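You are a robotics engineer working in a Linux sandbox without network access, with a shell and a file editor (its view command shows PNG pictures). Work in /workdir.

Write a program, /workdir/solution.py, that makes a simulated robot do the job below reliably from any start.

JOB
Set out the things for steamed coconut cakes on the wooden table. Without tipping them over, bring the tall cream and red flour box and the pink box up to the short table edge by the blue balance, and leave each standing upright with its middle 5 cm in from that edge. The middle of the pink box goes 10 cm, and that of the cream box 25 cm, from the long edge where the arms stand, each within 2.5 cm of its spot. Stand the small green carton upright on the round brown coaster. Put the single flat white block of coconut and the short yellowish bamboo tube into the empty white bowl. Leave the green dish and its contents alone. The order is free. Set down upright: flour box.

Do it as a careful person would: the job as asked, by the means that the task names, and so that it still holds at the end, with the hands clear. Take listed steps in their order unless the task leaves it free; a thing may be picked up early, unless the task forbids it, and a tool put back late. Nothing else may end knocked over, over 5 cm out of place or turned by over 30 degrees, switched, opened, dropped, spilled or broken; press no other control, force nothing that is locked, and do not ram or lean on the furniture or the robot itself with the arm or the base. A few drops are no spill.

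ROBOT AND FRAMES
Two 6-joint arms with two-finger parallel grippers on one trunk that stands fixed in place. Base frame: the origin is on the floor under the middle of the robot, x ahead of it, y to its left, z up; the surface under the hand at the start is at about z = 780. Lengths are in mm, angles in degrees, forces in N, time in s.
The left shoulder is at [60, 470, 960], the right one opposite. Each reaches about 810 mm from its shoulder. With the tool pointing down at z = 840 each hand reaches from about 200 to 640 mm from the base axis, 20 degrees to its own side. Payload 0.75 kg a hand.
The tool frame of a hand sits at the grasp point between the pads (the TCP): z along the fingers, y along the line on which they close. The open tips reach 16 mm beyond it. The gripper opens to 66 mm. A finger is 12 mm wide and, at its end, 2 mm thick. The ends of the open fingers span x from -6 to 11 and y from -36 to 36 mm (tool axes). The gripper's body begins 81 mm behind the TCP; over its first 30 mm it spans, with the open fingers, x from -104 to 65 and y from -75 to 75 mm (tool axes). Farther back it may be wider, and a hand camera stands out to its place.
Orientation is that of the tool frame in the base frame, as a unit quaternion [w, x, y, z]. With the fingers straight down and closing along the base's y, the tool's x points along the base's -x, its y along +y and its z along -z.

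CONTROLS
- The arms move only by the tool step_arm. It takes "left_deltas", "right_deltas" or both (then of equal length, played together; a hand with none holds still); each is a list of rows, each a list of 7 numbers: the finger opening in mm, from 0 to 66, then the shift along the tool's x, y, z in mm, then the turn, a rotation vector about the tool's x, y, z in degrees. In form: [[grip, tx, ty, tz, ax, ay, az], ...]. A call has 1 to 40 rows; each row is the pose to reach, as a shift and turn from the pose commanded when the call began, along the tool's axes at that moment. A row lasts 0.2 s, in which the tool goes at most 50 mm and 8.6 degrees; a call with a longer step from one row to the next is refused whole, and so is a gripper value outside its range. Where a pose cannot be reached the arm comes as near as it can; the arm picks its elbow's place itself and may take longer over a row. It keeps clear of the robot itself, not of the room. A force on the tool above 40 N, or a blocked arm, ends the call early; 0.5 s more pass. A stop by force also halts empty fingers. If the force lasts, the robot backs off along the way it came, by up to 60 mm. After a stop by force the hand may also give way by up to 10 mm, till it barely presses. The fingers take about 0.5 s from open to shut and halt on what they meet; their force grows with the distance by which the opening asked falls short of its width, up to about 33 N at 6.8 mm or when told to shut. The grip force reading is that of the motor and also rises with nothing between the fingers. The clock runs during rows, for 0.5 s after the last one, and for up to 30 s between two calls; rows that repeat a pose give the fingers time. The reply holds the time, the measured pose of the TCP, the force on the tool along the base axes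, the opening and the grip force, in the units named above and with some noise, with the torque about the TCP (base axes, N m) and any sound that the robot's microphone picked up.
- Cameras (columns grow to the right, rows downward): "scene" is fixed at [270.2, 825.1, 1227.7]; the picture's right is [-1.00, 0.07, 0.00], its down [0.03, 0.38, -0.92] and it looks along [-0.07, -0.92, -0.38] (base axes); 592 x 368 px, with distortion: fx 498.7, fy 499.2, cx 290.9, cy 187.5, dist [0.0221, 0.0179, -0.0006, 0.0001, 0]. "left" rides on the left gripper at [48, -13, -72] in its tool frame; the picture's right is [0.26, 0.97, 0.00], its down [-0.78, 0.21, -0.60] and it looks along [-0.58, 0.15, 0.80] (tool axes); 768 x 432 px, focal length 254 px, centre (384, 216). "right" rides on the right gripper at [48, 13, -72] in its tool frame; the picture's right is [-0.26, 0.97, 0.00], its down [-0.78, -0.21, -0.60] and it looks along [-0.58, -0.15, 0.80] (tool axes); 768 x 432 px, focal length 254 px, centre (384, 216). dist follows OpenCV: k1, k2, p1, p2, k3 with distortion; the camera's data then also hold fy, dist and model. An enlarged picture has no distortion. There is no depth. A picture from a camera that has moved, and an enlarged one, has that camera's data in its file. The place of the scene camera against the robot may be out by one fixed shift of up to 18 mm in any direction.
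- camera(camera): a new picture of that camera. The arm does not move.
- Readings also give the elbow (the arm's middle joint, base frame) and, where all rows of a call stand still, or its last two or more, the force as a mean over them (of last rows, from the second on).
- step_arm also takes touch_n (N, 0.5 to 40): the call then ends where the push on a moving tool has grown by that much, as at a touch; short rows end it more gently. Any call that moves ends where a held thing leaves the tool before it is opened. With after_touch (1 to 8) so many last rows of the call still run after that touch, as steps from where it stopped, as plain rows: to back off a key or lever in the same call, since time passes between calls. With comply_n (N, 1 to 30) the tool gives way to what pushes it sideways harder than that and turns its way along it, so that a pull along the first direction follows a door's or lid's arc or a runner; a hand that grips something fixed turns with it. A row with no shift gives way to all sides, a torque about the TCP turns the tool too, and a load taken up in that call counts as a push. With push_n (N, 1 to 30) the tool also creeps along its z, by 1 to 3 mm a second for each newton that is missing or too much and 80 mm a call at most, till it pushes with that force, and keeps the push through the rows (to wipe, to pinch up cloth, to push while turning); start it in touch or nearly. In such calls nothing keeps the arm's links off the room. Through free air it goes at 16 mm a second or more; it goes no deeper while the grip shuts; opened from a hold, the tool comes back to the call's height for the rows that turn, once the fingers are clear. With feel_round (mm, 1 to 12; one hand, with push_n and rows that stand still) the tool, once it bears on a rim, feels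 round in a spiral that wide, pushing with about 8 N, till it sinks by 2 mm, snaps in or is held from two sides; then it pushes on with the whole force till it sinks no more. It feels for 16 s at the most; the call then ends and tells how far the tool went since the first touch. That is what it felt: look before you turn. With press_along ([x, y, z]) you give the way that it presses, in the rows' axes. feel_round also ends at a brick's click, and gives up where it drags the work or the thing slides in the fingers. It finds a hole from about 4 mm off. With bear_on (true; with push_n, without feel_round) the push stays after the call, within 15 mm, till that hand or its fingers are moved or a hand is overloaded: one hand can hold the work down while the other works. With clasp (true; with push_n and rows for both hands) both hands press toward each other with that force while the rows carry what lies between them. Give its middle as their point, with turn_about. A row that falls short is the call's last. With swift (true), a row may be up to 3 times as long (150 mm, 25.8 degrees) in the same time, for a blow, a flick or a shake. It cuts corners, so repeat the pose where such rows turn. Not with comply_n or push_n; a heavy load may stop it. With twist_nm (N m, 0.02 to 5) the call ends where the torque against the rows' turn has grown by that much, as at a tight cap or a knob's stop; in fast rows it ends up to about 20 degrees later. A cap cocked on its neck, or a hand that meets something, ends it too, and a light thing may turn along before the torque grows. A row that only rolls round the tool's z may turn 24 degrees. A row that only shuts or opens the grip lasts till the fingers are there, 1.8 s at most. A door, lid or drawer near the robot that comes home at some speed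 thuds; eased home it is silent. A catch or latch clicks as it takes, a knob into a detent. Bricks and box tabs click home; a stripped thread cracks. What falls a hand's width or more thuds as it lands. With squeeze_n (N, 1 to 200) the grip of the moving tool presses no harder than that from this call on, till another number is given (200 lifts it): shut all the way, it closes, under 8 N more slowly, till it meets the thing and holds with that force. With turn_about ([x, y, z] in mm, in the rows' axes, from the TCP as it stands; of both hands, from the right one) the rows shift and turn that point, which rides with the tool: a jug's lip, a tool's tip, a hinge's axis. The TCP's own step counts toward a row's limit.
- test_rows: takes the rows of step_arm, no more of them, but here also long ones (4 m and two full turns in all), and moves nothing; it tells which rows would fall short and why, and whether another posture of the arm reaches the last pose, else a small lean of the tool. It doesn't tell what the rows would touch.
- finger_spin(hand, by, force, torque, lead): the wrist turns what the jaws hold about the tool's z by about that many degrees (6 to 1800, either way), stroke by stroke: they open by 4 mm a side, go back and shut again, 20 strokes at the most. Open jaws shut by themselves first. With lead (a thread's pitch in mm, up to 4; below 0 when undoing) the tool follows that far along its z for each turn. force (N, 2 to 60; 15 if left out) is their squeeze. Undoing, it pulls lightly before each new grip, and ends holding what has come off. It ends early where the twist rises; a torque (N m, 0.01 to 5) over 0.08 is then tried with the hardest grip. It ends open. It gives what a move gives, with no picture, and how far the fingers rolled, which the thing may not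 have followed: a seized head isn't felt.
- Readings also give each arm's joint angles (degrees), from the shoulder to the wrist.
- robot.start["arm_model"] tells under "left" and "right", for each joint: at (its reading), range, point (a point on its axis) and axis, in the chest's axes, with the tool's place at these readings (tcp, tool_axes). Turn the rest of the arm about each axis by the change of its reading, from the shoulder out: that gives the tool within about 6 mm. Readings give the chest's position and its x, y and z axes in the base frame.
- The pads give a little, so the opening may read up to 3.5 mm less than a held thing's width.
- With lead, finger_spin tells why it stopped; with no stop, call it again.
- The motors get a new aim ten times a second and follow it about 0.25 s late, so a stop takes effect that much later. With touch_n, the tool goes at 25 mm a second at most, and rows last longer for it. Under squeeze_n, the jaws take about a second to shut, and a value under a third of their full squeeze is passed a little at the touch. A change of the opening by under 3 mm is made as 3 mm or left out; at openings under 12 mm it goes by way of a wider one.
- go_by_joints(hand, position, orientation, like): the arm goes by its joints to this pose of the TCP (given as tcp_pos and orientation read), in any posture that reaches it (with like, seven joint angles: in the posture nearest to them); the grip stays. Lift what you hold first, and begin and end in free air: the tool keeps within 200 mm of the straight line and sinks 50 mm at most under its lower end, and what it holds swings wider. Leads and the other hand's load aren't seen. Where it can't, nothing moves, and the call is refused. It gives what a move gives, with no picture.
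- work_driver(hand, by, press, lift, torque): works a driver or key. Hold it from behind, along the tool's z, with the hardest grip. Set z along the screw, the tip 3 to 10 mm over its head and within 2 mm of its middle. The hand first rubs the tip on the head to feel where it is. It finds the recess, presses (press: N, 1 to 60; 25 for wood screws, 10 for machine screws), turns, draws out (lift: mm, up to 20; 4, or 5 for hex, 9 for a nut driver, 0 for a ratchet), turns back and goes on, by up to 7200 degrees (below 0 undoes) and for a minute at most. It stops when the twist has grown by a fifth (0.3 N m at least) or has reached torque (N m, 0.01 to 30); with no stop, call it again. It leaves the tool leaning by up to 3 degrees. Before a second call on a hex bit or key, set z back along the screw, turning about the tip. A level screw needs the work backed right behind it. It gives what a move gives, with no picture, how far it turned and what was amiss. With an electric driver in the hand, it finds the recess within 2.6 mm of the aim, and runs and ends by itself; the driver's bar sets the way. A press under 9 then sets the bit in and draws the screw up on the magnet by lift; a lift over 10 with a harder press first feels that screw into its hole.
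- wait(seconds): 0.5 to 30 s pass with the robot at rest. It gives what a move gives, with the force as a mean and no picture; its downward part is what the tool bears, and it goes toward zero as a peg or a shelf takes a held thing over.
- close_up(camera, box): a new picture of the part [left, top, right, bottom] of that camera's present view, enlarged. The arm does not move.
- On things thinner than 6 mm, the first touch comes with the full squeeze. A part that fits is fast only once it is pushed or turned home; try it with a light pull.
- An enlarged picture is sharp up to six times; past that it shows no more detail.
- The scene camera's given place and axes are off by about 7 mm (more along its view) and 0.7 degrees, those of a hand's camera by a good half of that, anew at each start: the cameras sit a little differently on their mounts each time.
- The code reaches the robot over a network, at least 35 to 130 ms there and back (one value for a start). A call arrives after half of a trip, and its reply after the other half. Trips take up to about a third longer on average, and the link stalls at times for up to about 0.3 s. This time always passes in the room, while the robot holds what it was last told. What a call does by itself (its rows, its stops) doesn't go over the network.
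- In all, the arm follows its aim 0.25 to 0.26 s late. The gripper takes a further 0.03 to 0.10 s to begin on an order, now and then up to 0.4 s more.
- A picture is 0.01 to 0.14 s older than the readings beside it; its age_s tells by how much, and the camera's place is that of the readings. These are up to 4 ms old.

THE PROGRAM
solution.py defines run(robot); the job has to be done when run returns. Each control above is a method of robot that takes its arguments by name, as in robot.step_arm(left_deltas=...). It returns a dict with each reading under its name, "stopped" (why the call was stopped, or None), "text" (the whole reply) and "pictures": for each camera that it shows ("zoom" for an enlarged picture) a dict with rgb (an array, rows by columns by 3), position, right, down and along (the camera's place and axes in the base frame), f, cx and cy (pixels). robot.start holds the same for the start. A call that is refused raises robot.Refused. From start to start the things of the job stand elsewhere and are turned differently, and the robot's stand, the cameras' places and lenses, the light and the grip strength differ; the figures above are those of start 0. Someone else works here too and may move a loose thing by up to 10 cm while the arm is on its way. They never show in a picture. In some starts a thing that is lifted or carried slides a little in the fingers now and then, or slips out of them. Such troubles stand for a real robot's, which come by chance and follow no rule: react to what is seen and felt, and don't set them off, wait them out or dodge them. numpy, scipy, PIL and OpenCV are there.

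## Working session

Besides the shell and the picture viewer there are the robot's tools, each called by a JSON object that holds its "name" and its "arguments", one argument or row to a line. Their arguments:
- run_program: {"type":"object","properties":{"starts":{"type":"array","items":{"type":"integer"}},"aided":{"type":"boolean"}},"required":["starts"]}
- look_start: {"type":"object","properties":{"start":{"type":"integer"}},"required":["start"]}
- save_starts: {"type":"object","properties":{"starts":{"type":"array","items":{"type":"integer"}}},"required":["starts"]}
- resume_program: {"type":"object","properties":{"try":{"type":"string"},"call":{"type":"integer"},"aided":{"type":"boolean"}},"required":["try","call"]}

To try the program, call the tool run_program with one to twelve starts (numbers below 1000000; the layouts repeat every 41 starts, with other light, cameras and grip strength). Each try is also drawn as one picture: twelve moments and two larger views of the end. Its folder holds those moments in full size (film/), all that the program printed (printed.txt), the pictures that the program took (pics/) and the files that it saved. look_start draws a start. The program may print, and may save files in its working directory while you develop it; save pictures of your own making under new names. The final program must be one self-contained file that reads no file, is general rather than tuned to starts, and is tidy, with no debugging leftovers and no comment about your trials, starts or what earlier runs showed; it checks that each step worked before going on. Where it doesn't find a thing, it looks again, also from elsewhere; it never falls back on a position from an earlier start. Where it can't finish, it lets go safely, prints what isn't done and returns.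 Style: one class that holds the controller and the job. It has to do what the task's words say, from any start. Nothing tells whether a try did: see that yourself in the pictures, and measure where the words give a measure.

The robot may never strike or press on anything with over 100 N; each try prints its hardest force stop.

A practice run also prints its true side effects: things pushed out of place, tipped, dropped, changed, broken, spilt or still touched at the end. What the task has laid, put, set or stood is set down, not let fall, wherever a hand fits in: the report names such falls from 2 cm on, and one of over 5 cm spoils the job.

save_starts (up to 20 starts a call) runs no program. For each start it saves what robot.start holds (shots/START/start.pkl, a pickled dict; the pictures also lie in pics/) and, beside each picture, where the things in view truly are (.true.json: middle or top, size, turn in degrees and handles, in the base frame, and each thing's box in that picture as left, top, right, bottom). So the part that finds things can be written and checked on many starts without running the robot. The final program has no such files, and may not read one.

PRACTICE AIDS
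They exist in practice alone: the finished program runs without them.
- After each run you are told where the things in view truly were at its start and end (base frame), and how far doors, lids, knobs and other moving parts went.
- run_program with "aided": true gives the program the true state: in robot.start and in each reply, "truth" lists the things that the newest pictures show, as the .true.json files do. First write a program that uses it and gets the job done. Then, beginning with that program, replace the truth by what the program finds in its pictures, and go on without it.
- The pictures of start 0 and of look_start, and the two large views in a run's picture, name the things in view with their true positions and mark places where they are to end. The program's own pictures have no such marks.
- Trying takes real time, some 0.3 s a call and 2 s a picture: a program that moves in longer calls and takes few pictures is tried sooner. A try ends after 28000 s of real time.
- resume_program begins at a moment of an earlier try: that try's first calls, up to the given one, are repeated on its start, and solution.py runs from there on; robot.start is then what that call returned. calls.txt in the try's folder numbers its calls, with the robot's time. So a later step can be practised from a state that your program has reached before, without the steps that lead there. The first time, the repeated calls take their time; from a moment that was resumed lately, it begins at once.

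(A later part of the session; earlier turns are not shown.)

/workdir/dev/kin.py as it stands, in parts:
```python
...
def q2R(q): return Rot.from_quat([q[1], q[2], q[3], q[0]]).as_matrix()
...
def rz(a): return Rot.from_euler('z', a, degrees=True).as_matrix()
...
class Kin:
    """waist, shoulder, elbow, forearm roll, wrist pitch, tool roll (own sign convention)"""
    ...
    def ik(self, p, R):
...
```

```bash
cd /workdir; cat runs/006_start5/printed.txt | head; cat > dev/jerr.py <<'EOF'
import pickle,sys,numpy as np
sys.path.insert(0,'dev')
from kin import *
np.set_printoptions(precision=2,suppress=True,linewidth=200)
s,T,L=pickle.load(open(sys.argv[1]+'/log.pkl','rb'))
K={h:Kin(s,h) for h in('left','right')}
prev={h:K[h].ik(s[h+'_tcp_pos'],q2R(s[h+'_orientation']))[0][0] for h in K}
for k,h,p,R,r in L:
    if k in('move','wait'):
        qc=K[h].ik(p,R)[0][0]; qr=K[h].ik(r[h+'_tcp_pos'],q2R(r[h+'_orientation']))[0][0]
        if k=='move': e0=qr-qc; p0=np.array(r[h+'_tcp_pos'])-p
        else:
            print(h[0],'dq',np.round(qc-prev[h]).astype(int),'e_move',e0,'e_wait',qr-qc,'dp',p0,np.array(r[h+'_tcp_pos'])-p,'F',np.array(r[h+'_force']))
            prev[h]=qc
EOF
python3 dev/jerr.py runs/006_start5
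python3 -c "
import cv2,glob,numpy as np
f=sorted(glob.glob('runs/006_start5/pics/*zoom.png'))
ims=[cv2.resize(cv2.imread(x),(512,512)) for x in f]; print([cv2.imread(x).shape for x in f])
cv2.imwrite('view/a.png',np.vstack([np.hstack(ims[:3]),np.hstack(ims[3:6])]))
"
```

```text
l dq [ 19 -48  53   0  -6  29] e_move [ 0.54  0.61 -0.07 -0.25 -0.6   0.26] e_wait [ 0.66  0.55  0.02 -0.33 -0.54  0.36] dp [ 4.3 -1.3 -3. ] [ 4.1 -0.6 -3.1] F [  8.6 -10.    5.3]
r dq [ 19 -12   3   5  15  21] e_move [ 0.05  0.79 -0.04 -0.58 -0.48 -0.3 ] e_wait [ 0.1   0.82 -0.11 -0.51 -0.2   0.01] dp [ 4.5  1.2 -4. ] [ 3.6  1.1 -3.7] F [9.1 4.2 2.7]
r dq [0 0 0 0 0 0] e_move [ 0.14  0.68 -0.05 -0.43 -0.03  0.09] e_wait [ 0.15  0.67 -0.06 -0.43 -0.01  0.1 ] dp [ 2.4  0.8 -3.2] [ 2.3  0.8 -3.1] F [6.7 2.7 1.8]
r dq [ 11  15 -12  -5  -9 -31] e_move [-0.31 -0.46 -0.3  -0.38  1.06  0.34] e_wait [-0.22 -0.4  -0.45 -0.37  0.9   0.07] dp [-0.7 -5.4  4.6] [-0.4 -4.2  5. ] F [-7.3 -8.6 -5.9]
r dq [-30  -6   5   0   0 -50] e_move [ 0.51  1.35 -0.69 -0.04  0.4   0.76] e_wait [ 0.32  1.27 -0.7  -0.01  0.37  0.57] dp [ 3.2  4.  -4.8] [ 3.4  2.9 -4.3] F [-1.4  0.6 -6.1]
r dq [ 24  19 -16  -5  -3 133] e_move [ 0.04 -0.73  0.7  -0.18 -0.24 -0.14] e_wait [ 0.07 -0.66  0.63 -0.18 -0.24 -0.11] dp [-1.7 -1.8  2.2] [-1.6 -1.4  2. ] F [-11.5 -11.5  -8.3]
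r dq [ 15 -41  53  -7 -21 -33] e_move [-0.1   0.88 -0.43 -0.3   0.29  0.76] e_wait [ 0.18  0.78 -0.18 -0.65  0.22  0.75] dp [ 2.4  0.7 -1.7] [ 1.9  0.3 -2.3] F [7.7 8.7 4.2]
r dq [ -9   9   6  12  -6 -10] e_move [-0.05 -1.37  0.14 -0.77  0.18  0.27] e_wait [-0.14 -1.39  0.36 -0.6  -0.02  0.14] dp [ 0.7 -3.3  5.9] [ 0.3 -3.5  4.9] F [-0.4  1.1  5.3]
r dq [ 0  3  5  0 -8  0] e_move [-0.38 -1.33 -0.01 -0.62  0.29 -0.01] e_wait [-0.41 -1.11  0.14 -0.54  0.16 -0.08] dp [ 2.3 -3.1  6.5] [ 1.9 -3.3  4.7] F [-1.8 -0.2  4.6]
r dq [  9 -12 -12 -12  15  10] e_move [-0.3   1.13  0.57  0.01 -0.46 -0.07] e_wait [-0.26  1.11  0.38 -0.08 -0.32 -0.17] dp [ 1.8  0.2 -8.5] [ 2.   0.3 -7.3] F [ 4.4  3.2 -5.9]
r dq [  8  -1  18  -7 -17  14] e_move [ 0.51  0.51 -0.13 -0.69  0.37  0.9 ] e_wait [ 0.62  0.43  0.18 -0.85  0.11  0.92] dp [ 0.12  0.3  -0.98] [-0.28 -0.1  -2.08] F [4.1 5.3 4. ]
r dq [-3  5  4 -1 -9  0] e_move [ 0.73 -0.4  -0.08 -0.89  0.24  0.75] e_wait [ 0.65 -0.22 -0.04 -0.99  0.14  0.88] dp [-0.26  1.3   3.01] [0.24 1.   2.11] F [-1.9  0.3  5.8]
r dq [-23  21 -47  12  23 -33] e_move [ 0.73 -0.89  0.95 -0.83 -0.23  0.85] e_wait [ 0.55 -0.76  0.66 -0.69 -0.17  0.64] dp [-4.4 -0.1  1.4] [-3.2 -0.2  2.1] F [-11.1  -6.7  -6.4]
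r dq [-1  1  4  3 -1 -1] e_move [ 0.45 -0.87 -0.16 -0.67  0.26  0.61] e_wait [ 0.42 -0.77 -0.13 -0.7   0.28  0.59] dp [-1.48  0.1   7.21] [-1.38 -0.2   6.31] F [-0.1  1.5  5.4]
r dq [-1  2  5  0 -7  0] e_move [ 0.27 -0.72 -0.44 -0.49  0.56  0.31] e_wait [ 0.26 -0.63 -0.31 -0.5   0.33  0.34] dp [-0.33  0.1   7.6 ] [-0.13  0.2   6.3 ] F [-0.8 -0.4  5.1]
r dq [ 1 -4 -8 -3  8  1] e_move [ 0.12  1.75 -0.07 -0.22  0.27  0.25] e_wait [ 0.15  1.75 -0.23 -0.29  0.33  0.28] dp [  1.8   1.4 -12.4] [  2.1   1.6 -11.5] F [ 1.9  0.5 -6.6]
r dq [  7  -9  21 -13 -19  15] e_move [ 0.08  1.37 -0.71 -0.06  0.78  0.07] e_wait [ 0.25  1.15 -0.24 -0.52  0.45  0.29] dp [ 1.57  1.3  -5.58] [ 0.87  0.8  -6.18] F [10.9  8.3  2.9]
r dq [-2  4  2 -1 -7  1] e_move [ 0.34 -0.5  -0.75 -0.21  0.78 -0.15] e_wait [ 0.36 -0.43 -0.63 -0.28  0.61 -0.04] dp [0.09 1.7  7.64] [0.09 1.8  6.64] F [-1.   1.1  5.3]
r dq [ -9  -5 -16  20  37 -20] e_move [ 0.44  1.34  0.27 -0.56 -0.5   0.5 ] e_wait [ 0.41  1.34  0.04 -0.4  -0.23  0.45] dp [ 2.7  2.5 -9.2] [ 2.4  2.7 -8. ] F [ 1.8  2.4 -7. ]
r dq [25  8  2  3 -6 -5] e_move [-0.11 -0.51  0.79 -0.74 -0.24  0.55] e_wait [ 0.04 -0.32  0.67 -0.74 -0.29  0.48] dp [ 1.1 -4.3 -0.9] [ 0.8 -3.  -1.4] F [ -6.4 -10.5  -3. ]
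r dq [-43 -30  13   0  17 -13] e_move [ 1.19  0.47  0.58 -0.16 -0.77  0.94] e_wait [ 0.79  0.28  0.65 -0.08 -0.8   0.78] dp [ 1.2  4.2 -4.7] [ 1.   2.9 -4.4] F [ 4.3  3.3 -2.8]
l dq [ -9  30 -34   0   4  21] e_move [ 0.18 -1.81  2.85 -0.26 -1.5  -0.47] e_wait [ 0.16 -1.52  2.53 -0.29 -1.62 -0.38] dp [-2.7  4.6 -0.2] [-1.8  3.  -0.8] F [-9.7 14.8 -9.6]
l dq [0 0 0 0 0 0] e_move [ 0.14 -1.44  2.43 -0.22 -1.69 -0.39] e_wait [ 0.13 -1.46  2.46 -0.22 -1.7  -0.4 ] dp [-1.4  2.5 -0.9] [-1.5  2.5 -0.9] F [-2.3  3.9 -3.6]
l dq [ -9   7  -3   4  -7 -38] e_move [ 0.21 -1.63  2.05 -0.33 -0.82  0.45] e_wait [ 0.21 -1.53  1.89 -0.33 -0.76  0.46] dp [-1.7  4.8  3.3] [-1.5  4.5  3.3] F [-8.2 16.2 -6.6]
l dq [ 23 -13  44  -4 -27  12] e_move [ 0.12  1.12  0.02 -0.58  0.06  0.55] e_wait [ 0.24  1.06  0.19 -0.67 -0.13  0.59] dp [-1.4 -0.2 -8.2] [-1.2  0.4 -8.6] F [ 12.5 -10.5  -0.7]
l dq [  0   0   0   0   0 -45] e_move [ 0.22  0.91  0.4  -0.53 -0.28  0.63] e_wait [ 0.23  0.9   0.34 -0.53 -0.2   0.49] dp [-1.4  1.  -8.6] [-1.3  1.  -8.2] F [ 3.1 -2.3 -5.5]
l dq [  0   0   0   0   0 -45] e_move [ 0.31  0.89  0.27 -0.76 -0.17  1.07] e_wait [ 0.33  0.9   0.2  -0.76 -0.11  0.92] dp [-1.2  0.7 -7.8] [-1.   0.7 -7.5] F [ 0.8 -2.  -6.1]
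l dq [  0   0   0   0   0 135] e_move [ 0.17  0.57  0.41 -0.76 -0.24  0.21] e_wait [ 0.17  0.67  0.18 -0.53 -0.05  0.39] dp [-2.1  0.1 -6.1] [-1.2  0.4 -5.8] F [ 2.3 -2.9 -4.3]
l dq [ 0  0  0  0  0 45] e_move [ 0.23  0.6   0.22 -0.67 -0.07  0.3 ] e_wait [ 0.22  0.61  0.17 -0.67 -0.04  0.3 ] dp [-1.3  0.4 -5.4] [-1.2  0.3 -5.3] F [ 6.2 -5.1 -1.7]
l dq [  0   0   0   0   0 -90] e_move [ 0.22  0.54  0.24 -0.64 -0.23  0.9 ] e_wait [ 0.22  0.52  0.28 -0.64 -0.25  0.79] dp [-0.9  0.1 -5.1] [-1.   0.2 -5.1] F [10.3 -8.2 -0.5]
l dq [ -9  -6  11   4 -25  29] e_move [ 0.55  0.86 -0.23 -0.81  0.29  0.5 ] e_wait [ 0.48  0.74  0.09 -0.79 -0.15  0.62] dp [ 1.56  1.8  -5.79] [ 0.96  1.6  -6.19] F [ 10.5 -11.4  -1. ]
l dq [-15  -1  -5   6   8 -18] e_move [ 0.24  0.38  1.22 -0.25 -0.69  0.15] e_wait [ 0.16  0.38  1.13 -0.14 -0.68  0.17] dp [-0.94  4.2  -9.69] [-1.04  3.6  -9.09] F [ 1.8 -0.5 -8.3]
l dq [  8  36 -58  -5  21  13] e_move [-0.21 -2.16  3.01 -0.19 -1.31 -0.36] e_wait [-0.2  -1.74  2.21 -0.18 -0.93 -0.43] dp [-5.24  2.4   5.41] [-4.44  1.4   5.61] F [-14.4  21.6  -4.8]
[(373, 592, 3), (373, 592, 3), (373, 592, 3), (373, 592, 3), (373, 592, 3), (373, 592, 3)]
```

View /workdir/view/a.png

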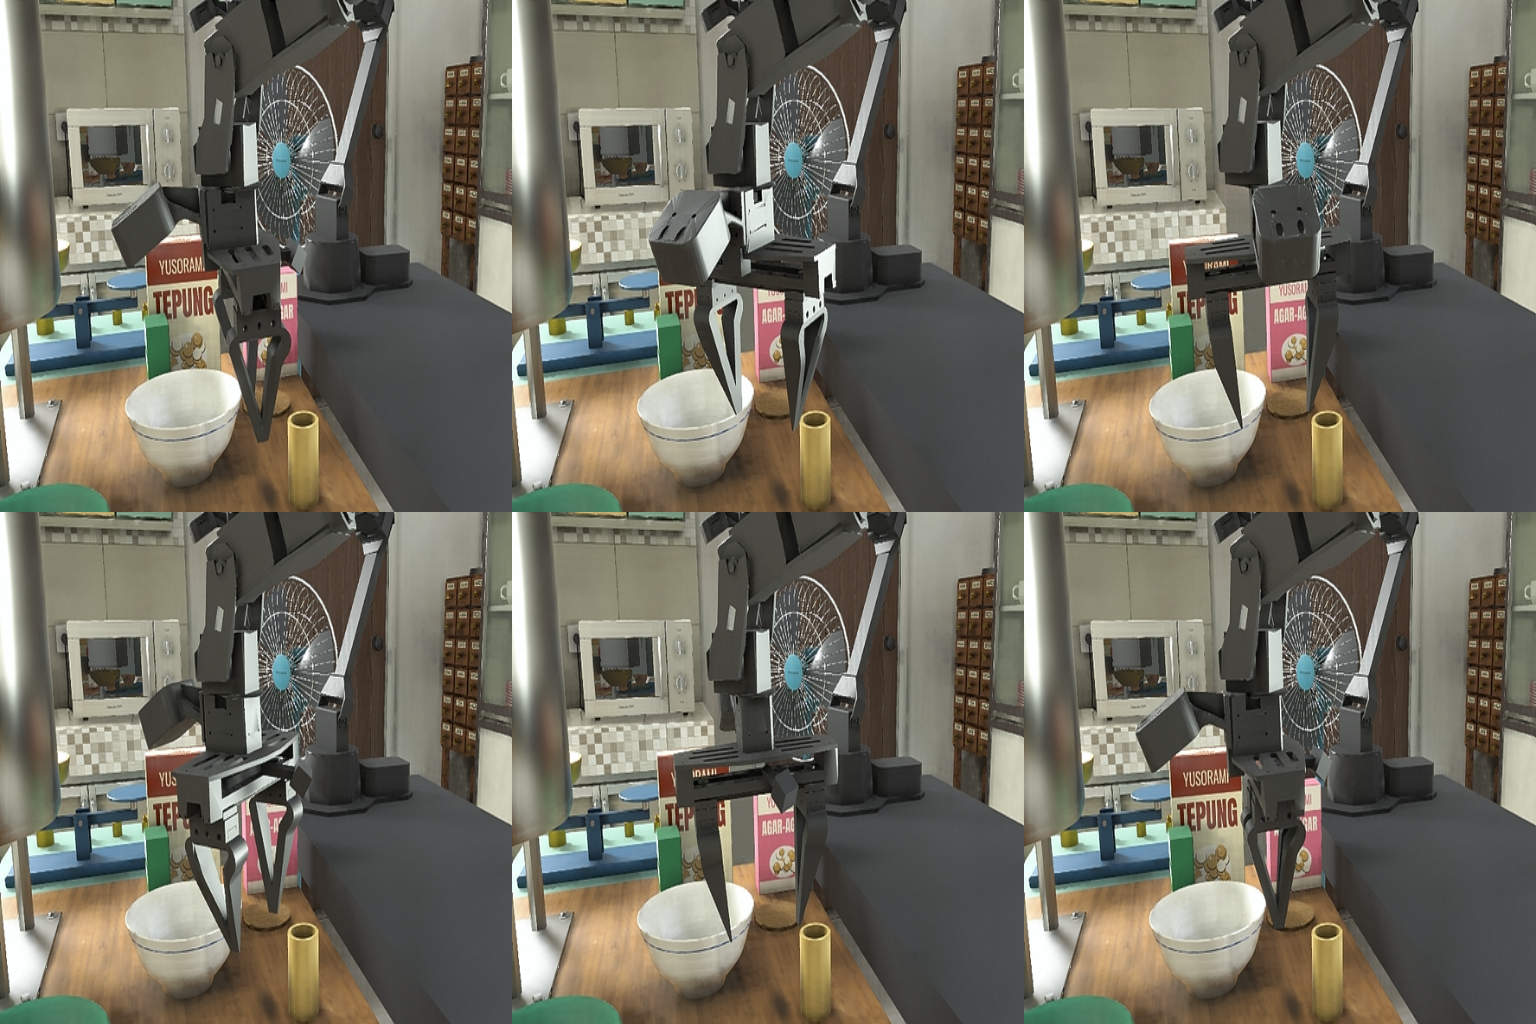

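```bash
cd /workdir; cat > dev/grid.py <<'EOF'
import pickle,sys,numpy as np,cv2
sys.path.insert(0,'dev')
from kin import *
s,T,L=pickle.load(open('runs/006_start5/log.pkl','rb'))
Z=[(L[i-1][4],e[4]['pictures']['zoom']) for i,e in enumerate(L) if e[0]=='zoom']
out=[]
for k,ax in((0,0),(2,1),(4,1)):
    r,p=Z[k]; im=cv2.resize(p['rgb'][:,:,::-1],None,fx=2.5,fy=2.5,interpolation=cv2.INTER_CUBIC)
    im=(255*(im/255.)**0.6).astype(np.uint8)
    R=q2R(r['left_orientation']); t=np.array(r['left_tcp_pos'])
    def pr(x):
        q=R@np.array(x,float)+t-p['position']; return (int(2.5*(p['f']*(q@p['right'])/(q@p['along'])+p['cx'])),int(2.5*(p['f']*(q@p['down'])/(q@p['along'])+p['cy'])))
    for a in range(-120,101,20):
        for z in range(-200,21,20):
            x=[0,0,z]; x[ax]=a
            cv2.circle(im,pr(x),3 if a==0 or z==0 or z==-100 else 2,(0,0,255) if a==0 or z==0 or z==-100 else (0,255,255),-1)
    u,v=pr([0,0,-80]); out.append(im[60:860,max(0,u-330):u+290])
cv2.imwrite('view/a.png',np.hstack(out))
EOF
python3 dev/grid.py
```

```text
(no output)
```

View /workdir/view/a.png

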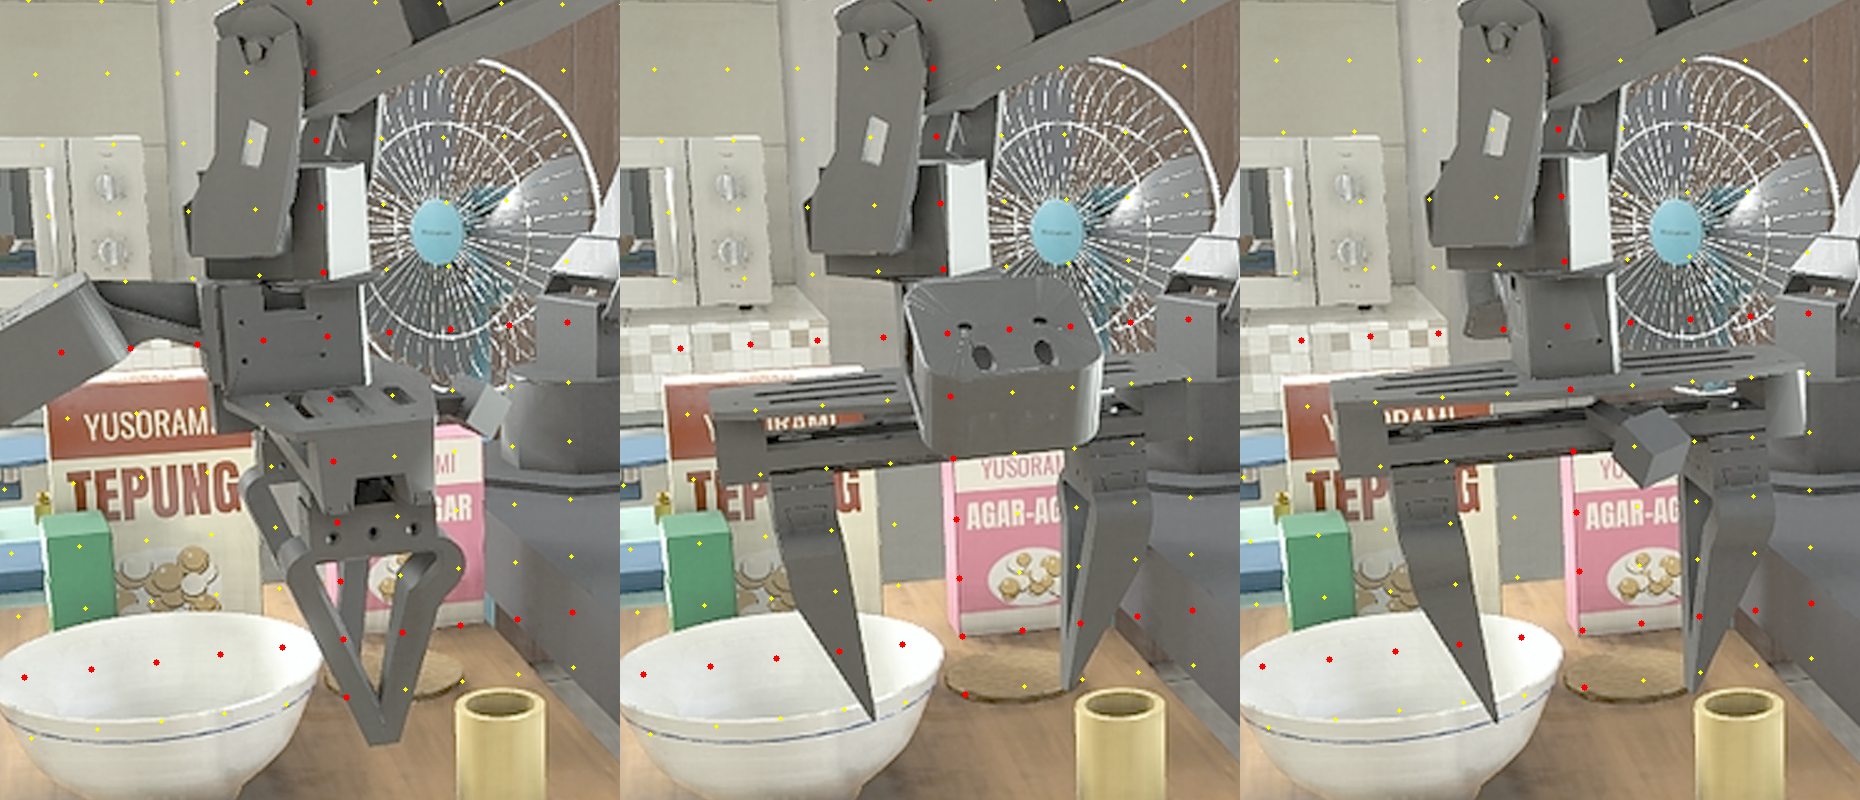

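```bash
cd /workdir; cat > dev/vis0.py <<'EOF'
import numpy as np, cv2, pickle, sys
from types import SimpleNamespace as NS
from scipy.spatial import ConvexHull
from scipy.spatial.transform import Rotation as Rot
sys.path.insert(0,'dev')
from kin import *

def cuboid(a,b,c): return np.array([[x*a/2,y*b/2,z*c/2] for x in(-1,1) for y in(-1,1) for z in(-1,1)])
def lathe(prof,n=32):
    a=np.arange(n)*2*np.pi/n
    return np.vstack([np.c_[r*np.cos(a),r*np.sin(a),np.full(n,float(z))] for r,z in prof])
def solid(V,step=5.):
    H=ConvexHull(V); P,T,A,B=[],[],[],[]
    for f,(tri,nb) in enumerate(zip(H.simplices,H.neighbors)):
        for k,g in enumerate(nb):
            if g>f and H.equations[f,:3]@H.equations[g,:3]<0.99999:
                a,b=V[np.delete(tri,k)]; L=np.linalg.norm(b-a); n=max(1,round(L/step))
                for t in (np.arange(n)+.5)/n:
                    P.append(a+(b-a)*t); T.append((b-a)/L); A.append(H.equations[f,:3]); B.append(H.equations[g,:3])
    return NS(V=V[H.vertices],planes=np.unique(np.round(H.equations,5),axis=0),P=np.array(P),T=np.array(T),A=np.array(A),B=np.array(B))
SH={'rice flour box':solid(cuboid(120,55,180)),'jelly powder box':solid(cuboid(100,40,130)),'coconut milk carton':solid(cuboid(55,35,110),4),
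 'coconut piece':solid(cuboid(59,39,16),4),'coaster':solid(lathe([(42,-3),(42,3)]),8),'bamboo tube':solid(lathe([(18,-35),(18,35)],16),6),
 'egg bowl':solid(lathe([(33,-36),(68,0),(80,34)]),12),'tempeh dish':solid(lathe([(70,-15),(85,15)]),15),'dumpling tray':solid(lathe([(95,-16),(110,14)]),20),
 'table':solid(cuboid(850,1500,40),12)}
def finger(side,w):
    V=np.array([[x,y,z] for x,y,z in [(-3,0,17),(3,0,17),(-3,2,17),(3,2,17),(-27,0,-35),(27,0,-35),(-20,22,-20),(20,22,-20),(-27,24,-38),(27,24,-38),(-22,0,-62),(22,0,-62),(-22,24,-62),(22,24,-62)]],float)
    V[:,1]=side*(V[:,1]+w/2); return V
def hidden(C,X,th,shrink=0.7):
    c=(C-th.p)@th.R; d=(X-C)@th.R
    pl=th.shape.planes; f0=pl[:,:3]@c+pl[:,3]+shrink; fd=d@pl[:,:3].T
    t=-f0/np.where(np.abs(fd)<1e-9,1e-9,fd)
    return np.where(fd<0,t,0).max(1)<np.where(fd>=0,t,1).min(1).clip(max=1)
def project(v,X):
    q=(X-v.C)@v.R; return q[:,:2]/np.maximum(q[:,2:],1e-3)*v.f+v.c,q
def contour(v,th,others):
    s=th.shape; c=(v.C-th.p)@th.R-s.P
    a=(s.A*c).sum(1)>0; b=(s.B*c).sum(1)>0
    k=(a!=b)|(a&b&((s.A*s.B).sum(1)<0.8))
    X=s.P[k]@th.R.T+th.p; T=s.T[k]@th.R.T
    uv,q=project(v,X)
    ok=(q[:,2]>15)&(uv>3).all(1)&(uv<[764,428]).all(1)
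    X,T=X[ok],T[ok]
    for o in others:
        if o is not th and len(X):
            m=~hidden(v.C,X,o,-2. if o.name=='finger' else 0.7); X,T=X[m],T[m]
    return X,T
def profiles(v,X,T,rng):
    uv,q=project(v,X); t=project(v,X+T*.5)[0]-uv; t/=np.linalg.norm(t,axis=1,keepdims=True)+1e-9; n=t[:,::-1]*[1,-1]
    s=np.arange(-rng-1,rng+2,dtype=float)
    pr=0
    for o in(-1.5,0,1.5):
        g=(uv[:,None]+n[:,None]*s[None,:,None]+t[:,None]*o).astype(np.float32)
        pr=pr+cv2.remap(v.lab,g[...,0],g[...,1],cv2.INTER_LINEAR,borderMode=cv2.BORDER_REPLICATE)/3
    return uv,n,np.linalg.norm(pr[:,2:]-pr[:,:-2],axis=2)/2,s[1:-1]
def measure(v,X,T,rng,sig):
    uv,n,G,s=profiles(v,X,T,rng)
    pk=(G[:,1:-1]>=G[:,:-2])&(G[:,1:-1]>G[:,2:])
    sc=pk*(G[:,1:-1]**2/(G[:,1:-1]**2+25))*np.exp(-.5*(s[1:-1]/sig)**2)
    i=sc.argmax(1)+1; r=np.arange(len(X)); a,b,c=G[r,i-1],G[r,i],G[r,i+1]
    d=s[i]+.5*(a-c)/np.minimum(a-2*b+c,-1e-6)
    return n,d,sc.max(1),(b*b/(b*b+25))*(sc.max(1)>0)
def grad(v,X,n):
    uv,q=project(v,X); m=(uv-v.c)/v.f
    return (np.c_[n,-(n*m).sum(1)]*v.f/q[:,2:])@v.R.T
def mkview(pic):
    im=cv2.GaussianBlur(pic['rgb'].astype(np.float32)/255,(0,0),.7)
    return NS(rgb=pic['rgb'],lab=cv2.cvtColor(im,cv2.COLOR_RGB2Lab),C=np.array(pic['position'],float),R=np.array([pic['right'],pic['down'],pic['along']]).T,f=pic['f'],c=np.array([pic['cx'],pic['cy']])-.5)
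def truth_things(T):
    out=[]
    for n,t in T.items():
        if n in SH: out.append(NS(name=n,shape=SH[n],p=np.array(t['centre'],float),R=rz(t['yaw'])))
    b=T['balance weight plate']['centre']
    out.append(NS(name='table',shape=SH['table'],p=np.array([b[0]-310+425,b[1]+150+750,760.]),R=np.eye(3)))
    return out
def fitcam(v,things,fing,tcp,starts):
    C0,R0=v.C.copy(),v.R.copy(); Fp=[(f.p.copy(),f.R.copy()) for f in fing]
    def setx(x):
        dR=Rot.from_rotvec(x[3:]).as_matrix(); v.R=dR@R0; v.C=tcp+x[:3]+dR@(C0-tcp)
        for f,(p,R) in zip(fing,Fp): f.p=tcp+x[:3]+dR@(p-tcp); f.R=dR@R
    W=np.diag(1/np.r_[[8.]*3,[np.radians(4)]*3]**2)
    def run(x,sched):
        x=x.copy()
        for sig in sched:
            setx(x); c=[contour(v,t,things+fing) for t in things]; X=np.vstack([a for a,b in c]); T=np.vstack([b for a,b in c])
            n,d,sc,st=measure(v,X,T,int(3*sig+2),sig*1.5)
            g=grad(v,X,n); J=-np.c_[g,np.cross(X-tcp-x[:3],g)]
            dx=np.zeros(6)
            for _ in range(4):
                w=st/(1+((d-J@dx)/(sig*.6))**2)**2/sig**2*.3
                H=J.T@(J*w[:,None])+W; dx=np.linalg.solve(H,J.T@(w*d)-W@x)
            x+=dx
        return x,np.mean(st*np.exp(-.5*(d/1.2)**2)),np.sqrt(np.diag(np.linalg.inv(H)))
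    res=[run(x,[10,7,5,3,2]) for x in starts]
    x=max(res,key=lambda r:r[1])[0]
    x,s,sd=run(x,[2,1.5,1.2,1,1]); setx(x)
    return x,s,sd
def draw(v,things,fing,k=1):
    im=cv2.resize(v.rgb[:,:,::-1],None,fx=k,fy=k,interpolation=cv2.INTER_CUBIC)
    for t in things+fing:
        X,_=contour(v,t,things+fing if t.name!='finger' else [])
        for u in project(v,X)[0]: cv2.circle(im,tuple(np.round((u+.5)*k-.5).astype(int).tolist()),1,(255,255,0) if t.name!='finger' else (0,0,255),-1)
    return im
if __name__=='__main__':
    np.set_printoptions(precision=1,suppress=True,linewidth=200)
    d=sys.argv[1]; s,T,L=pickle.load(open(d+'/log.pkl','rb')); things=truth_things(T)
    K={h:Kin(s,h) for h in('left','right')}; last={h:np.zeros(6) for h in K}; out=[]
    for i,e in enumerate(L):
        if e[0]!='cam': continue
        h=e[1]; r=L[i-1][4]; v=mkview(e[4]['pictures'][h]); tcp=np.array(r[h+'_tcp_pos']); Rt=q2R(r[h+'_orientation'])
        fing=[NS(name='finger',shape=solid(finger(sd,r[h+'_gripper_width']),3),p=tcp.copy(),R=Rt.copy()) for sd in(-1,1)]
        rs=np.random.RandomState(0); st=[last[h],np.zeros(6)]+[np.r_[0,0,0,rs.randn(3)*.04] for _ in range(5)]
        x,sc,sd=fitcam(v,things,fing,tcp,st); last[h]=x
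        q=K[h].ik(tcp,Rt)[0][0]
        print(i,h[0],np.round(q).astype(int),'base',x[:3],np.degrees(x[3:]),'tool',Rt.T@x[:3],Rt.T@np.degrees(x[3:]),'sc %.2f'%sc,'sd %.1f'%np.linalg.norm(sd[:3]))
        cv2.imwrite(f'view/f{i}.png',draw(v,things,fing))
        out.append((i,h,q,tcp,Rt,x,sc,sd))
    pickle.dump(out,open(d+'/cams.pkl','wb'))
EOF
time python3 dev/vis0.py runs/006_start5
```

```text
2 l [-44   4  77   0 100 -35] base [-2.9 -2.7 -0. ] [-1.2  0.9 -0.3] tool [ 2.5 -3.1  0.1] [1.4 0.6 0.3] sc 0.56 sd 1.9
5 r [ 35   3  72   4 112  36] base [ 1.7 -1.6  3.3] [-1.4  0.2  2.3] tool [-1.2 -1.7 -3.5] [ 1.7  0.1 -2.1] sc 0.62 sd 1.7
8 r [ 35   3  72   4 112  36] base [ 1.  -1.9  3.9] [-1.4  0.1  2.3] tool [-0.4 -2.  -4. ] [ 1.7  0.1 -2.1] sc 0.60 sd 1.4
11 r [ 45  17  60   0 104   5] base [-0.1  0.1  4. ] [-2.  -0.4  2.4] tool [-0.   0.1 -4. ] [ 1.8  0.9 -2.4] sc 0.61 sd 1.2
14 r [ 15  13  65   0 104 -45] base [ 1.5 -0.9  3.8] [-1.5  0.4  2.5] tool [ 0.1 -1.8 -3.8] [ 0.4  1.5 -2.5] sc 0.68 sd 1.6
17 r [ 39  30  50  -5 100  88] base [ 0.5 -0.2  3.8] [-2.1  0.2  2.5] tool [-0.8  0.3 -3.7] [ 1.2 -1.5 -2.6] sc 0.59 sd 1.1
22 r [ 45  -3 109  -1  73  45] base [ 2.  -1.9  2.8] [-2.2 -0.2  3. ] tool [-2.1 -1.9 -2.8] [ 2.2 -0.1 -3. ] sc 0.61 sd 0.6
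25 r [ 45   0 114  -1  65  45] base [ 1.7 -2.3  3. ] [-2.1 -0.   3.1] tool [-1.7 -2.2 -3. ] [ 2.1 -0.  -3.1] sc 0.62 sd 0.5
30 r [ 62 -11 120 -21  63  70] base [ 2.2 -1.6  4. ] [-2.8 -0.5  2.5] tool [-3.4 -1.6 -3. ] [ 1.8 -0.5 -3.3] sc 0.61 sd 0.7
33 r [ 59  -7 124 -22  54  71] base [ 2.3 -2.1  4.2] [-2.7 -0.4  2.6] tool [-3.7 -2.1 -3.1] [ 1.6 -0.4 -3.4] sc 0.66 sd 0.5
38 r [36 15 80 -7 77 37] base [ 1.  -0.9  4.5] [-2.4  0.2  2.3] tool [-1.9 -0.9 -4.3] [ 2.   0.2 -2.7] sc 0.62 sd 0.8
41 r [35 17 85 -7 70 37] base [ 1.  -1.2  4.3] [-2.4  0.2  2.3] tool [-1.8 -1.2 -4.1] [ 1.9  0.2 -2.7] sc 0.59 sd 0.8
46 r [ 43   6  97 -23  59  52] base [ 0.  -0.5  5. ] [-3.1 -0.   2. ] tool [-2.3 -0.6 -4.4] [ 1.8 -0.1 -3.2] sc 0.59 sd 0.6
49 r [ 41   9  99 -23  52  52] base [ 1.8 -0.7  4.8] [-3.1  0.   2. ] tool [-3.9 -0.7 -3.3] [ 1.8  0.  -3.3] sc 0.59 sd 0.7
54 r [57 12 86 -1 82 28] base [ 1.5 -1.5  3.1] [-1.8 -0.5  2.6] tool [-0.6 -2.1 -3.1] [ 1.8  0.4 -2.6] sc 0.56 sd 1.2
57 r [ 15 -17  99   0  98  15] base [ 1.  -0.9  1.8] [-1.7  0.4  2.2] tool [-1.  -0.9 -1.8] [ 1.7  0.4 -2.2] sc 0.74 sd 2.3
60 l [-54  32  45   0 103 -14] base [-3.  -1.2 -0.6] [-1.2  1.2 -0.5] tool [ 1.6 -2.8  0.6] [1.7 0.2 0.5] sc 0.65 sd 1.7
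63 l [-54  32  45   0 102 -14] base [-3.3  0.1 -0.4] [-1.3  1.1 -0.5] tool [ 2.6 -2.   0.4] [1.7 0.  0.5] sc 0.59 sd 1.9
66 l [-63  38  42   4  96 -52] base [-2.2 -1.3 -1.5] [-1.   1.  -0.4] tool [ 2.1 -1.6  1.3] [1.1 0.8 0.3] sc 0.59 sd 1.2Traceback (most recent call last):
  File "/workdir/dev/vis0.py", line 109, in <module>
    h=e[1]; r=L[i-1][4]; v=mkview(e[4]['pictures'][h]); tcp=np.array(r[h+'_tcp_pos']); Rt=q2R(r[h+'_orientation'])
                                                                     ~^^^^^^^^^^^^^^
KeyError: 'left_tcp_pos'

real	0m5.577s
user	0m5.663s
sys	0m0.085s
```

```bash
cd /workdir; sed -i 's/h=e\[1\]; r=L\[i-1\]\[4\]; v=/h=e[1]; r=[a for a in L[:i] if a[0]=="wait"][-1][4]; v=/' dev/vis0.py; python3 dev/vis0.py runs/006_start16; echo; python3 dev/vis0.py runs/006_start5 | tail -8; echo; python3 dev/vis0.py runs/006_start13; cat > dev/mont.py <<'EOF'
import sys,cv2,numpy as np
cols=int(sys.argv[1]); ims=[cv2.imread(f) for f in sys.argv[2:]]
h=max(i.shape[0] for i in ims); w=max(i.shape[1] for i in ims)
ims=[cv2.copyMakeBorder(i,0,h-i.shape[0],0,w-i.shape[1],0) for i in ims]
while len(ims)%cols: ims.append(ims[0]*0)
cv2.imwrite('/workdir/view/a.png',np.vstack([np.hstack(ims[i:i+cols]) for i in range(0,len(ims),cols)]))
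EOF
ls view
```

```text
2 l [-45   3  77   0 100 -35] base [4.8 1.8 0.4] [-0.4  2.2  2.6] tool [-4.5  2.6 -0.4] [ 0.8  2.1 -2.6] sc 0.37 sd 2.7
5 r [ 34   3  72   5 112  36] base [-1.7  3.2  0.7] [ 1.  -2.1 -1. ] tool [ 1.7  3.2 -0.5] [-1.1 -2.1  0.8] sc 0.59 sd 1.5
8 r [ 34   3  72   5 112  36] base [-1.1  3.7  0.2] [ 0.9 -2.  -1. ] tool [ 1.2  3.7 -0.1] [-1.  -2.   0.8] sc 0.60 sd 1.5
11 r [ 45  17  60   0 104   5] base [-1.9  5.1  1.2] [ 1.3 -2.1 -0.6] tool [-1.8  5.1 -1.2] [ 0.4 -2.4  0.6] sc 0.66 sd 1.2
14 r [ 15  12  66   0 103 -45] base [6.1 0.1 0.9] [ 0.1 -1.8 -0.6] tool [-3.2 -5.2 -1. ] [ 1.5 -1.   0.6] sc 0.61 sd 1.8
17 r [ 39  30  49  -5 100  88] base [-3.2  4.2  2. ] [ 1.4 -1.9 -0.2] tool [ 5.1  0.3 -2.4] [-2.4 -0.2  0.5] sc 0.64 sd 1.1
22 r [55 11 93  0 75 55] base [-2.5  6.   1.1] [ 1.7 -1.4 -0.5] tool [ 2.5  6.  -1.1] [-1.7 -1.4  0.5] sc 0.64 sd 0.6
25 r [55 14 98  0 68 55] base [-2.6  6.5  1.1] [ 1.7 -1.5 -0.5] tool [ 2.6  6.5 -1.1] [-1.7 -1.5  0.5] sc 0.64 sd 0.4
30 r [ 68   5 104 -21  65  76] base [-6.3  7.7  2. ] [ 2.3 -0.8  0.4] tool [ 5.2  7.7 -4.1] [-2.3 -0.8  0.4] sc 0.66 sd 0.7
33 r [ 66   8 107 -22  57  77] base [-6.5  8.   2.2] [ 2.2 -0.6  0.4] tool [ 5.3  8.  -4.3] [-2.2 -0.6  0.4] sc 0.65 sd 0.5
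38 r [36 37 49 -6 86 36] base [-1.7  3.6  2.7] [ 1.1 -2.1 -0.5] tool [ 1.2  3.6 -2.9] [-1.  -2.1  0.6] sc 0.57 sd 0.8
41 r [35 38 53 -6 80 36] base [-1.   2.9  2.3] [ 1.1 -1.9 -0.3] tool [ 0.5  2.9 -2.4] [-1.  -1.9  0.5] sc 0.56 sd 0.6
46 r [ 41  26  72 -20  63  48] base [-2.4  4.4  5.6] [ 1.7 -1.4  0.2] tool [-0.4  4.3 -6.2] [-1.6 -1.4  0.6] sc 0.55 sd 0.7
49 r [ 40  28  73 -21  58  48] base [-2.7  5.1  5.6] [ 1.6 -1.3  0.1] tool [-0.3  5.1 -6.2] [-1.4 -1.3  0.7] sc 0.53 sd 0.6
54 r [51 35 52  0 92 21] base [-2.7  5.7  1.8] [ 1.6 -1.8 -0.5] tool [-0.5  6.2 -1.9] [-0.5 -2.3  0.5] sc 0.64 sd 1.2
57 r [ 13 -17  98   0  99  13] base [0.1 2.8 2.1] [-0.3 -2.3 -0.7] tool [-0.2  2.9 -2.1] [ 0.4 -2.3  0.7] sc 0.68 sd 1.9
60 l [-54  32  44   0 104 -14] base [0.1 7.7 1.7] [-1.2  3.4  3.9] tool [ 4.8  6.  -1.8] [ 3.1  1.9 -3.9] sc 0.57 sd 1.6
63 l [-54  32  44   0 104 -14] base [-1.9  6.2  0.7] [-1.   3.1  4. ] tool [ 5.4  3.6 -0.8] [ 2.7  1.7 -4. ] sc 0.58 sd 1.4
66 l [-63  38  41   4  97 -52] base [-0.   6.1  1.4] [-0.7  3.7  4.5] tool [ 1.   6.  -1.6] [ 1.   3.4 -4.6] sc 0.61 sd 1.1
70 l [-40  28  84   0  70 -40] base [-2.6  3.3 -0.8] [-1.3  2.8  5.6] tool [2.6 3.3 0.8] [ 1.4  2.8 -5.6] sc 0.53 sd 1.9
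74 l [-40  27  84  -1  70 -85] base [0.5 1.6 2.6] [-1.3  3.7  5.9] tool [-1.4  0.8 -2.6] [-1.7  3.7 -5.8] sc 0.63 sd 1.7
78 l [ -40   27   84   -1   70 -129] base [2.  2.7 2. ] [-2.   4.2  6.1] tool [-2.8 -2.  -2. ] [-4.1  2.1 -6. ] sc 0.65 sd 1.5
82 l [-40  27  84   0  70   5] base [-2.1  3.5  0.2] [-1.7  2.8  6.3] tool [ 3.9  1.  -0.2] [ 3.2  0.7 -6.3] sc 0.59 sd 1.0
86 l [-40  27  84  -1  70  50] base [-0.7  4.3  0.5] [-2.   2.9  6. ] tool [ 4.3 -0.7 -0.5] [ 2.9 -2.1 -6. ] sc 0.58 sd 1.0
92 l [-32  17 101  -5  43  11] base [-0.   4.  -0.8] [-2.8  3.2  6.3] tool [ 2.7  3.1 -0.1] [ 1.9  0.6 -7.3] sc 0.56 sd 1.2
95 l [-73  28  78  13  58 -38] base [-1.4  6.6 -3.1] [-0.7  3.7  6.4] tool [6.1 4.1 1. ] [ 0.5  2.4 -7. ] sc 0.54 sd 0.8
98 l [-53  27  79   6  55 -16] base [ 1.5  7.8 -1.6] [-2.   4.   5.6] tool [4.2 6.9 0.2] [ 1.9  1.8 -6.7] sc 0.61 sd 1.1

70 l [-40  28  84  -1  70 -40] base [-2.1 -3.7 -1.6] [-1.2  0.6  0.3] tool [ 2.1 -3.7  1.6] [ 1.2  0.6 -0.3] sc 0.70 sd 0.8
74 l [-40  27  84  -1  70 -85] base [ 2.6 -4.1 -1.9] [-0.9  1.7  0.2] tool [ 1.  -4.7  1.9] [-0.6  1.8 -0.2] sc 0.80 sd 1.2
78 l [ -40   27   84   -1   70 -129] base [ 1.7 -1.2 -1.2] [-1.2  1.3  0.5] tool [ 1.2 -1.7  1.2] [-1.3  1.2 -0.5] sc 0.78 sd 1.9
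82 l [-40  27  84  -1  70   5] base [-1.9 -3.  -4. ] [-1.4  0.6  0.5] tool [-0.9 -3.4  4. ] [ 1.4 -0.6 -0.5] sc 0.52 sd 1.2
86 l [-40  27  84  -1  70  50] base [-3.4 -1.4 -0. ] [-1.1  1.1  0.4] tool [-1.4 -3.4  0.1] [ 1.1 -1.1 -0.3] sc 0.61 sd 1.1
92 l [-49  22  95   4  44 -11] base [-0.9 -2.9 -1.4] [-1.1  0.8  0.6] tool [-0.6 -2.8  1.7] [ 1.1 -0.1 -1. ] sc 0.60 sd 1.0
95 l [-64  20  91  10  52 -29] base [-0.3  0.1 -2. ] [-1.2  1.2  0.1] tool [ 0.9 -0.1  1.8] [ 1.5  0.1 -0.6] sc 0.58 sd 0.9
98 l [-56  54  34   5  72 -17] base [-1.9 -1.7 -1.3] [-1.1  0.9 -0.1] tool [ 0.8 -2.5  1.1] [ 1.4  0.  -0.4] sc 0.58 sd 0.9

2 l [-44   4  76   0 100 -35] base [-1.9 -1.4  1. ] [-0.6  1.6 -0.7] tool [ 1.7 -1.7 -1. ] [0.8 1.5 0.7] sc 0.19 sd 4.1
5 r [ 35   1  73   4 112  36] base [-1.4  3.4  2. ] [ 1.5 -2.6 -0.1] tool [ 1.7  3.4 -1.8] [-1.5 -2.6 -0.1] sc 0.53 sd 1.8
8 r [ 35   1  73   4 112  36] base [-2.3  3.6  2.6] [ 1.4 -2.6  0.1] tool [ 2.6  3.6 -2.3] [-1.4 -2.6 -0.3] sc 0.57 sd 1.8
11 r [ 45  17  60   0 104   5] base [-3.4  5.4  1.8] [ 2.  -2.2  0.2] tool [-0.8  6.3 -1.9] [-0.1 -3.  -0.2] sc 0.64 sd 1.2
14 r [ 15  12  65   0 104 -45] base [-0.6  1.6  2. ] [ 0.7 -2.3  0.3] tool [-1.1  1.4 -2. ] [ 1.7 -1.8 -0.3] sc 0.70 sd 1.5
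17 r [ 39  30  50  -5 100  88] base [-0.2  2.4  1.8] [ 1.4 -2.3  0.2] tool [ 1.8  1.4 -2. ] [-2.6 -0.4  0. ] sc 0.63 sd 1.5
22 r [32 15 88  0 76 32] base [-0.3  3.7  1.7] [ 1.4 -2.5  0.6] tool [ 0.3  3.7 -1.7] [-1.4 -2.5 -0.6] sc 0.52 sd 0.8
25 r [32 18 93  0 69 32] base [-0.7  3.5  1.8] [ 1.6 -2.6  0.6] tool [ 0.7  3.5 -1.8] [-1.6 -2.6 -0.6] sc 0.53 sd 0.6
30 r [ 40   5 105 -16  56  47] base [-3.4  5.8  3.9] [ 1.7 -2.2  1.3] tool [ 1.9  5.7 -4.9] [-2.  -2.3 -0.7] sc 0.56 sd 0.8
33 r [ 39   8 108 -17  49  48] base [-3.5  6.4  4.5] [ 1.5 -2.1  1.4] tool [ 1.7  6.4 -5.4] [-1.9 -2.1 -0.8] sc 0.57 sd 0.5
38 r [11 24 68 -2 78 11] base [0.1 1.7 3.5] [ 0.  -2.9  0.2] tool [-0.7  1.7 -3.5] [-0.1 -2.9 -0.2] sc 0.66 sd 0.9
41 r [11 26 72 -2 71 11] base [1.  1.4 4.8] [ 0.  -2.7  0.3] tool [-1.8  1.5 -4.5] [-0.1 -2.7 -0.3] sc 0.68 sd 1.2
46 r [13 11 91 -7 51 17] base [-1.2  3.4  6.5] [-0.4 -2.8  1. ] tool [-2.   3.5 -6.2] [-0.1 -2.8 -1. ] sc 0.62 sd 1.4
49 r [12 16 91 -8 46 16] base [-2.6  2.8  6.7] [ 0.2 -2.8  0.8] tool [-0.9  2.8 -7.1] [-0.6 -2.8 -0.6] sc 0.68 sd 0.9
54 r [49 22 72  0 86 19] base [-2.3  5.1  2.8] [ 2.5 -2.   0.4] tool [-0.5  5.6 -2.8] [-1.2 -2.9 -0.3] sc 0.65 sd 0.7
57 r [ 14 -17  98   0  99  14] base [-0.8  2.3  2.4] [ 0.1 -2.9  0.1] tool [ 0.8  2.3 -2.4] [-0.1 -2.9 -0.1] sc 0.66 sd 1.6
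60 l [-54  32  43   0 104 -15] base [-0.7 -6.6  0.8] [-2.2  2.2 -1.2] tool [-3.6 -5.6 -0.8] [3.1 0.3 1.2] sc 0.33 sd 2.7
63 l [-54  32  43   0 104 -14] base [ 7.   3.5 -0.3] [-3.6  3.  -1.3] tool [-3.2  7.1  0.3] [ 4.7 -0.   1.3] sc 0.51 sd 1.7
66 l [-63  39  41   4  97 -53] base [4.  5.7 3.1] [-2.6  3.5 -0.1] tool [-3.3  6.2 -2.9] [ 3.2  3.  -0.2] sc 0.48 sd 1.5
70 l [-40  28  84   0  70 -40] base [5.9 1.9 1.5] [-2.7  2.2  1.4] tool [-5.9  1.9 -1.6] [ 2.8  2.2 -1.3] sc 0.49 sd 1.7
74 l [-40  28  84   0  70 -85] base [-3.9  3.5  1.8] [-1.2  1.8  0.2] tool [ 0.3  5.2 -1.7] [-0.4  2.1 -0.1] sc 0.53 sd 5.5
78 l [ -40   27   84   -1   70 -130] base [-5.4  4.5  2.3] [ 2.1  3.4 -2.9] tool [-4.5  5.5 -2.2] [-3.4 -2.1  2.9] sc 0.36 sd 4.1
82 l [-40  27  84   0  69   5] base [ 4.8 -5.1  1.6] [-3.5  2.2  1.5] tool [-6.9 -0.3 -1.7] [ 4.1 -0.9 -1.5] sc 0.48 sd 0.9
86 l [-40  27  84  -1  70  50] base [  0.2 -10.7   3. ] [-3.6  2.4  1.8] tool [-10.7   0.1  -3. ] [ 2.4 -3.6 -1.7] sc 0.50 sd 1.1
92 l [-29  27  87  -6  47  14] base [10.7  0.6  3.3] [-3.6  1.2  1.5] tool [-8.5  7.3 -0.5] [ 2.9 -1.4 -2.6] sc 0.51 sd 1.1
95 l [-59  16  96   8  50 -23] base [9.2 2.6 4.1] [-2.7  3.2  1.5] tool [-6.4  7.9 -2. ] [ 3.4  0.7 -2.8] sc 0.52 sd 0.9
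98 l [-47  44  52   2  64  -8] base [10.   0.4  4. ] [-3.3  2.6  0.7] tool [-8.4  6.7 -1.2] [ 3.7 -0.1 -2.1] sc 0.55 sd 1.0
a.png
f11.png
f14.png
f17.png
f2.png
f22.png
f25.png
f30.png
f33.png
f38.png
f41.png
f46.png
f49.png
f5.png
f54.png
f57.png
f60.png
f63.png
f66.png
f70.png
f74.png
f78.png
f8.png
f82.png
f86.png
f92.png
f95.png
f98.png
h0.png
h12.png
h16.png
h4.png
h8.png
sc0.png
sc12.png
sc18.png
sc6.png
```

```bash
cd /workdir/view; python3 ../dev/mont.py 2 f11.png f25.png f41.png f49.png f60.png f92.png
```

```text
(no output)
```

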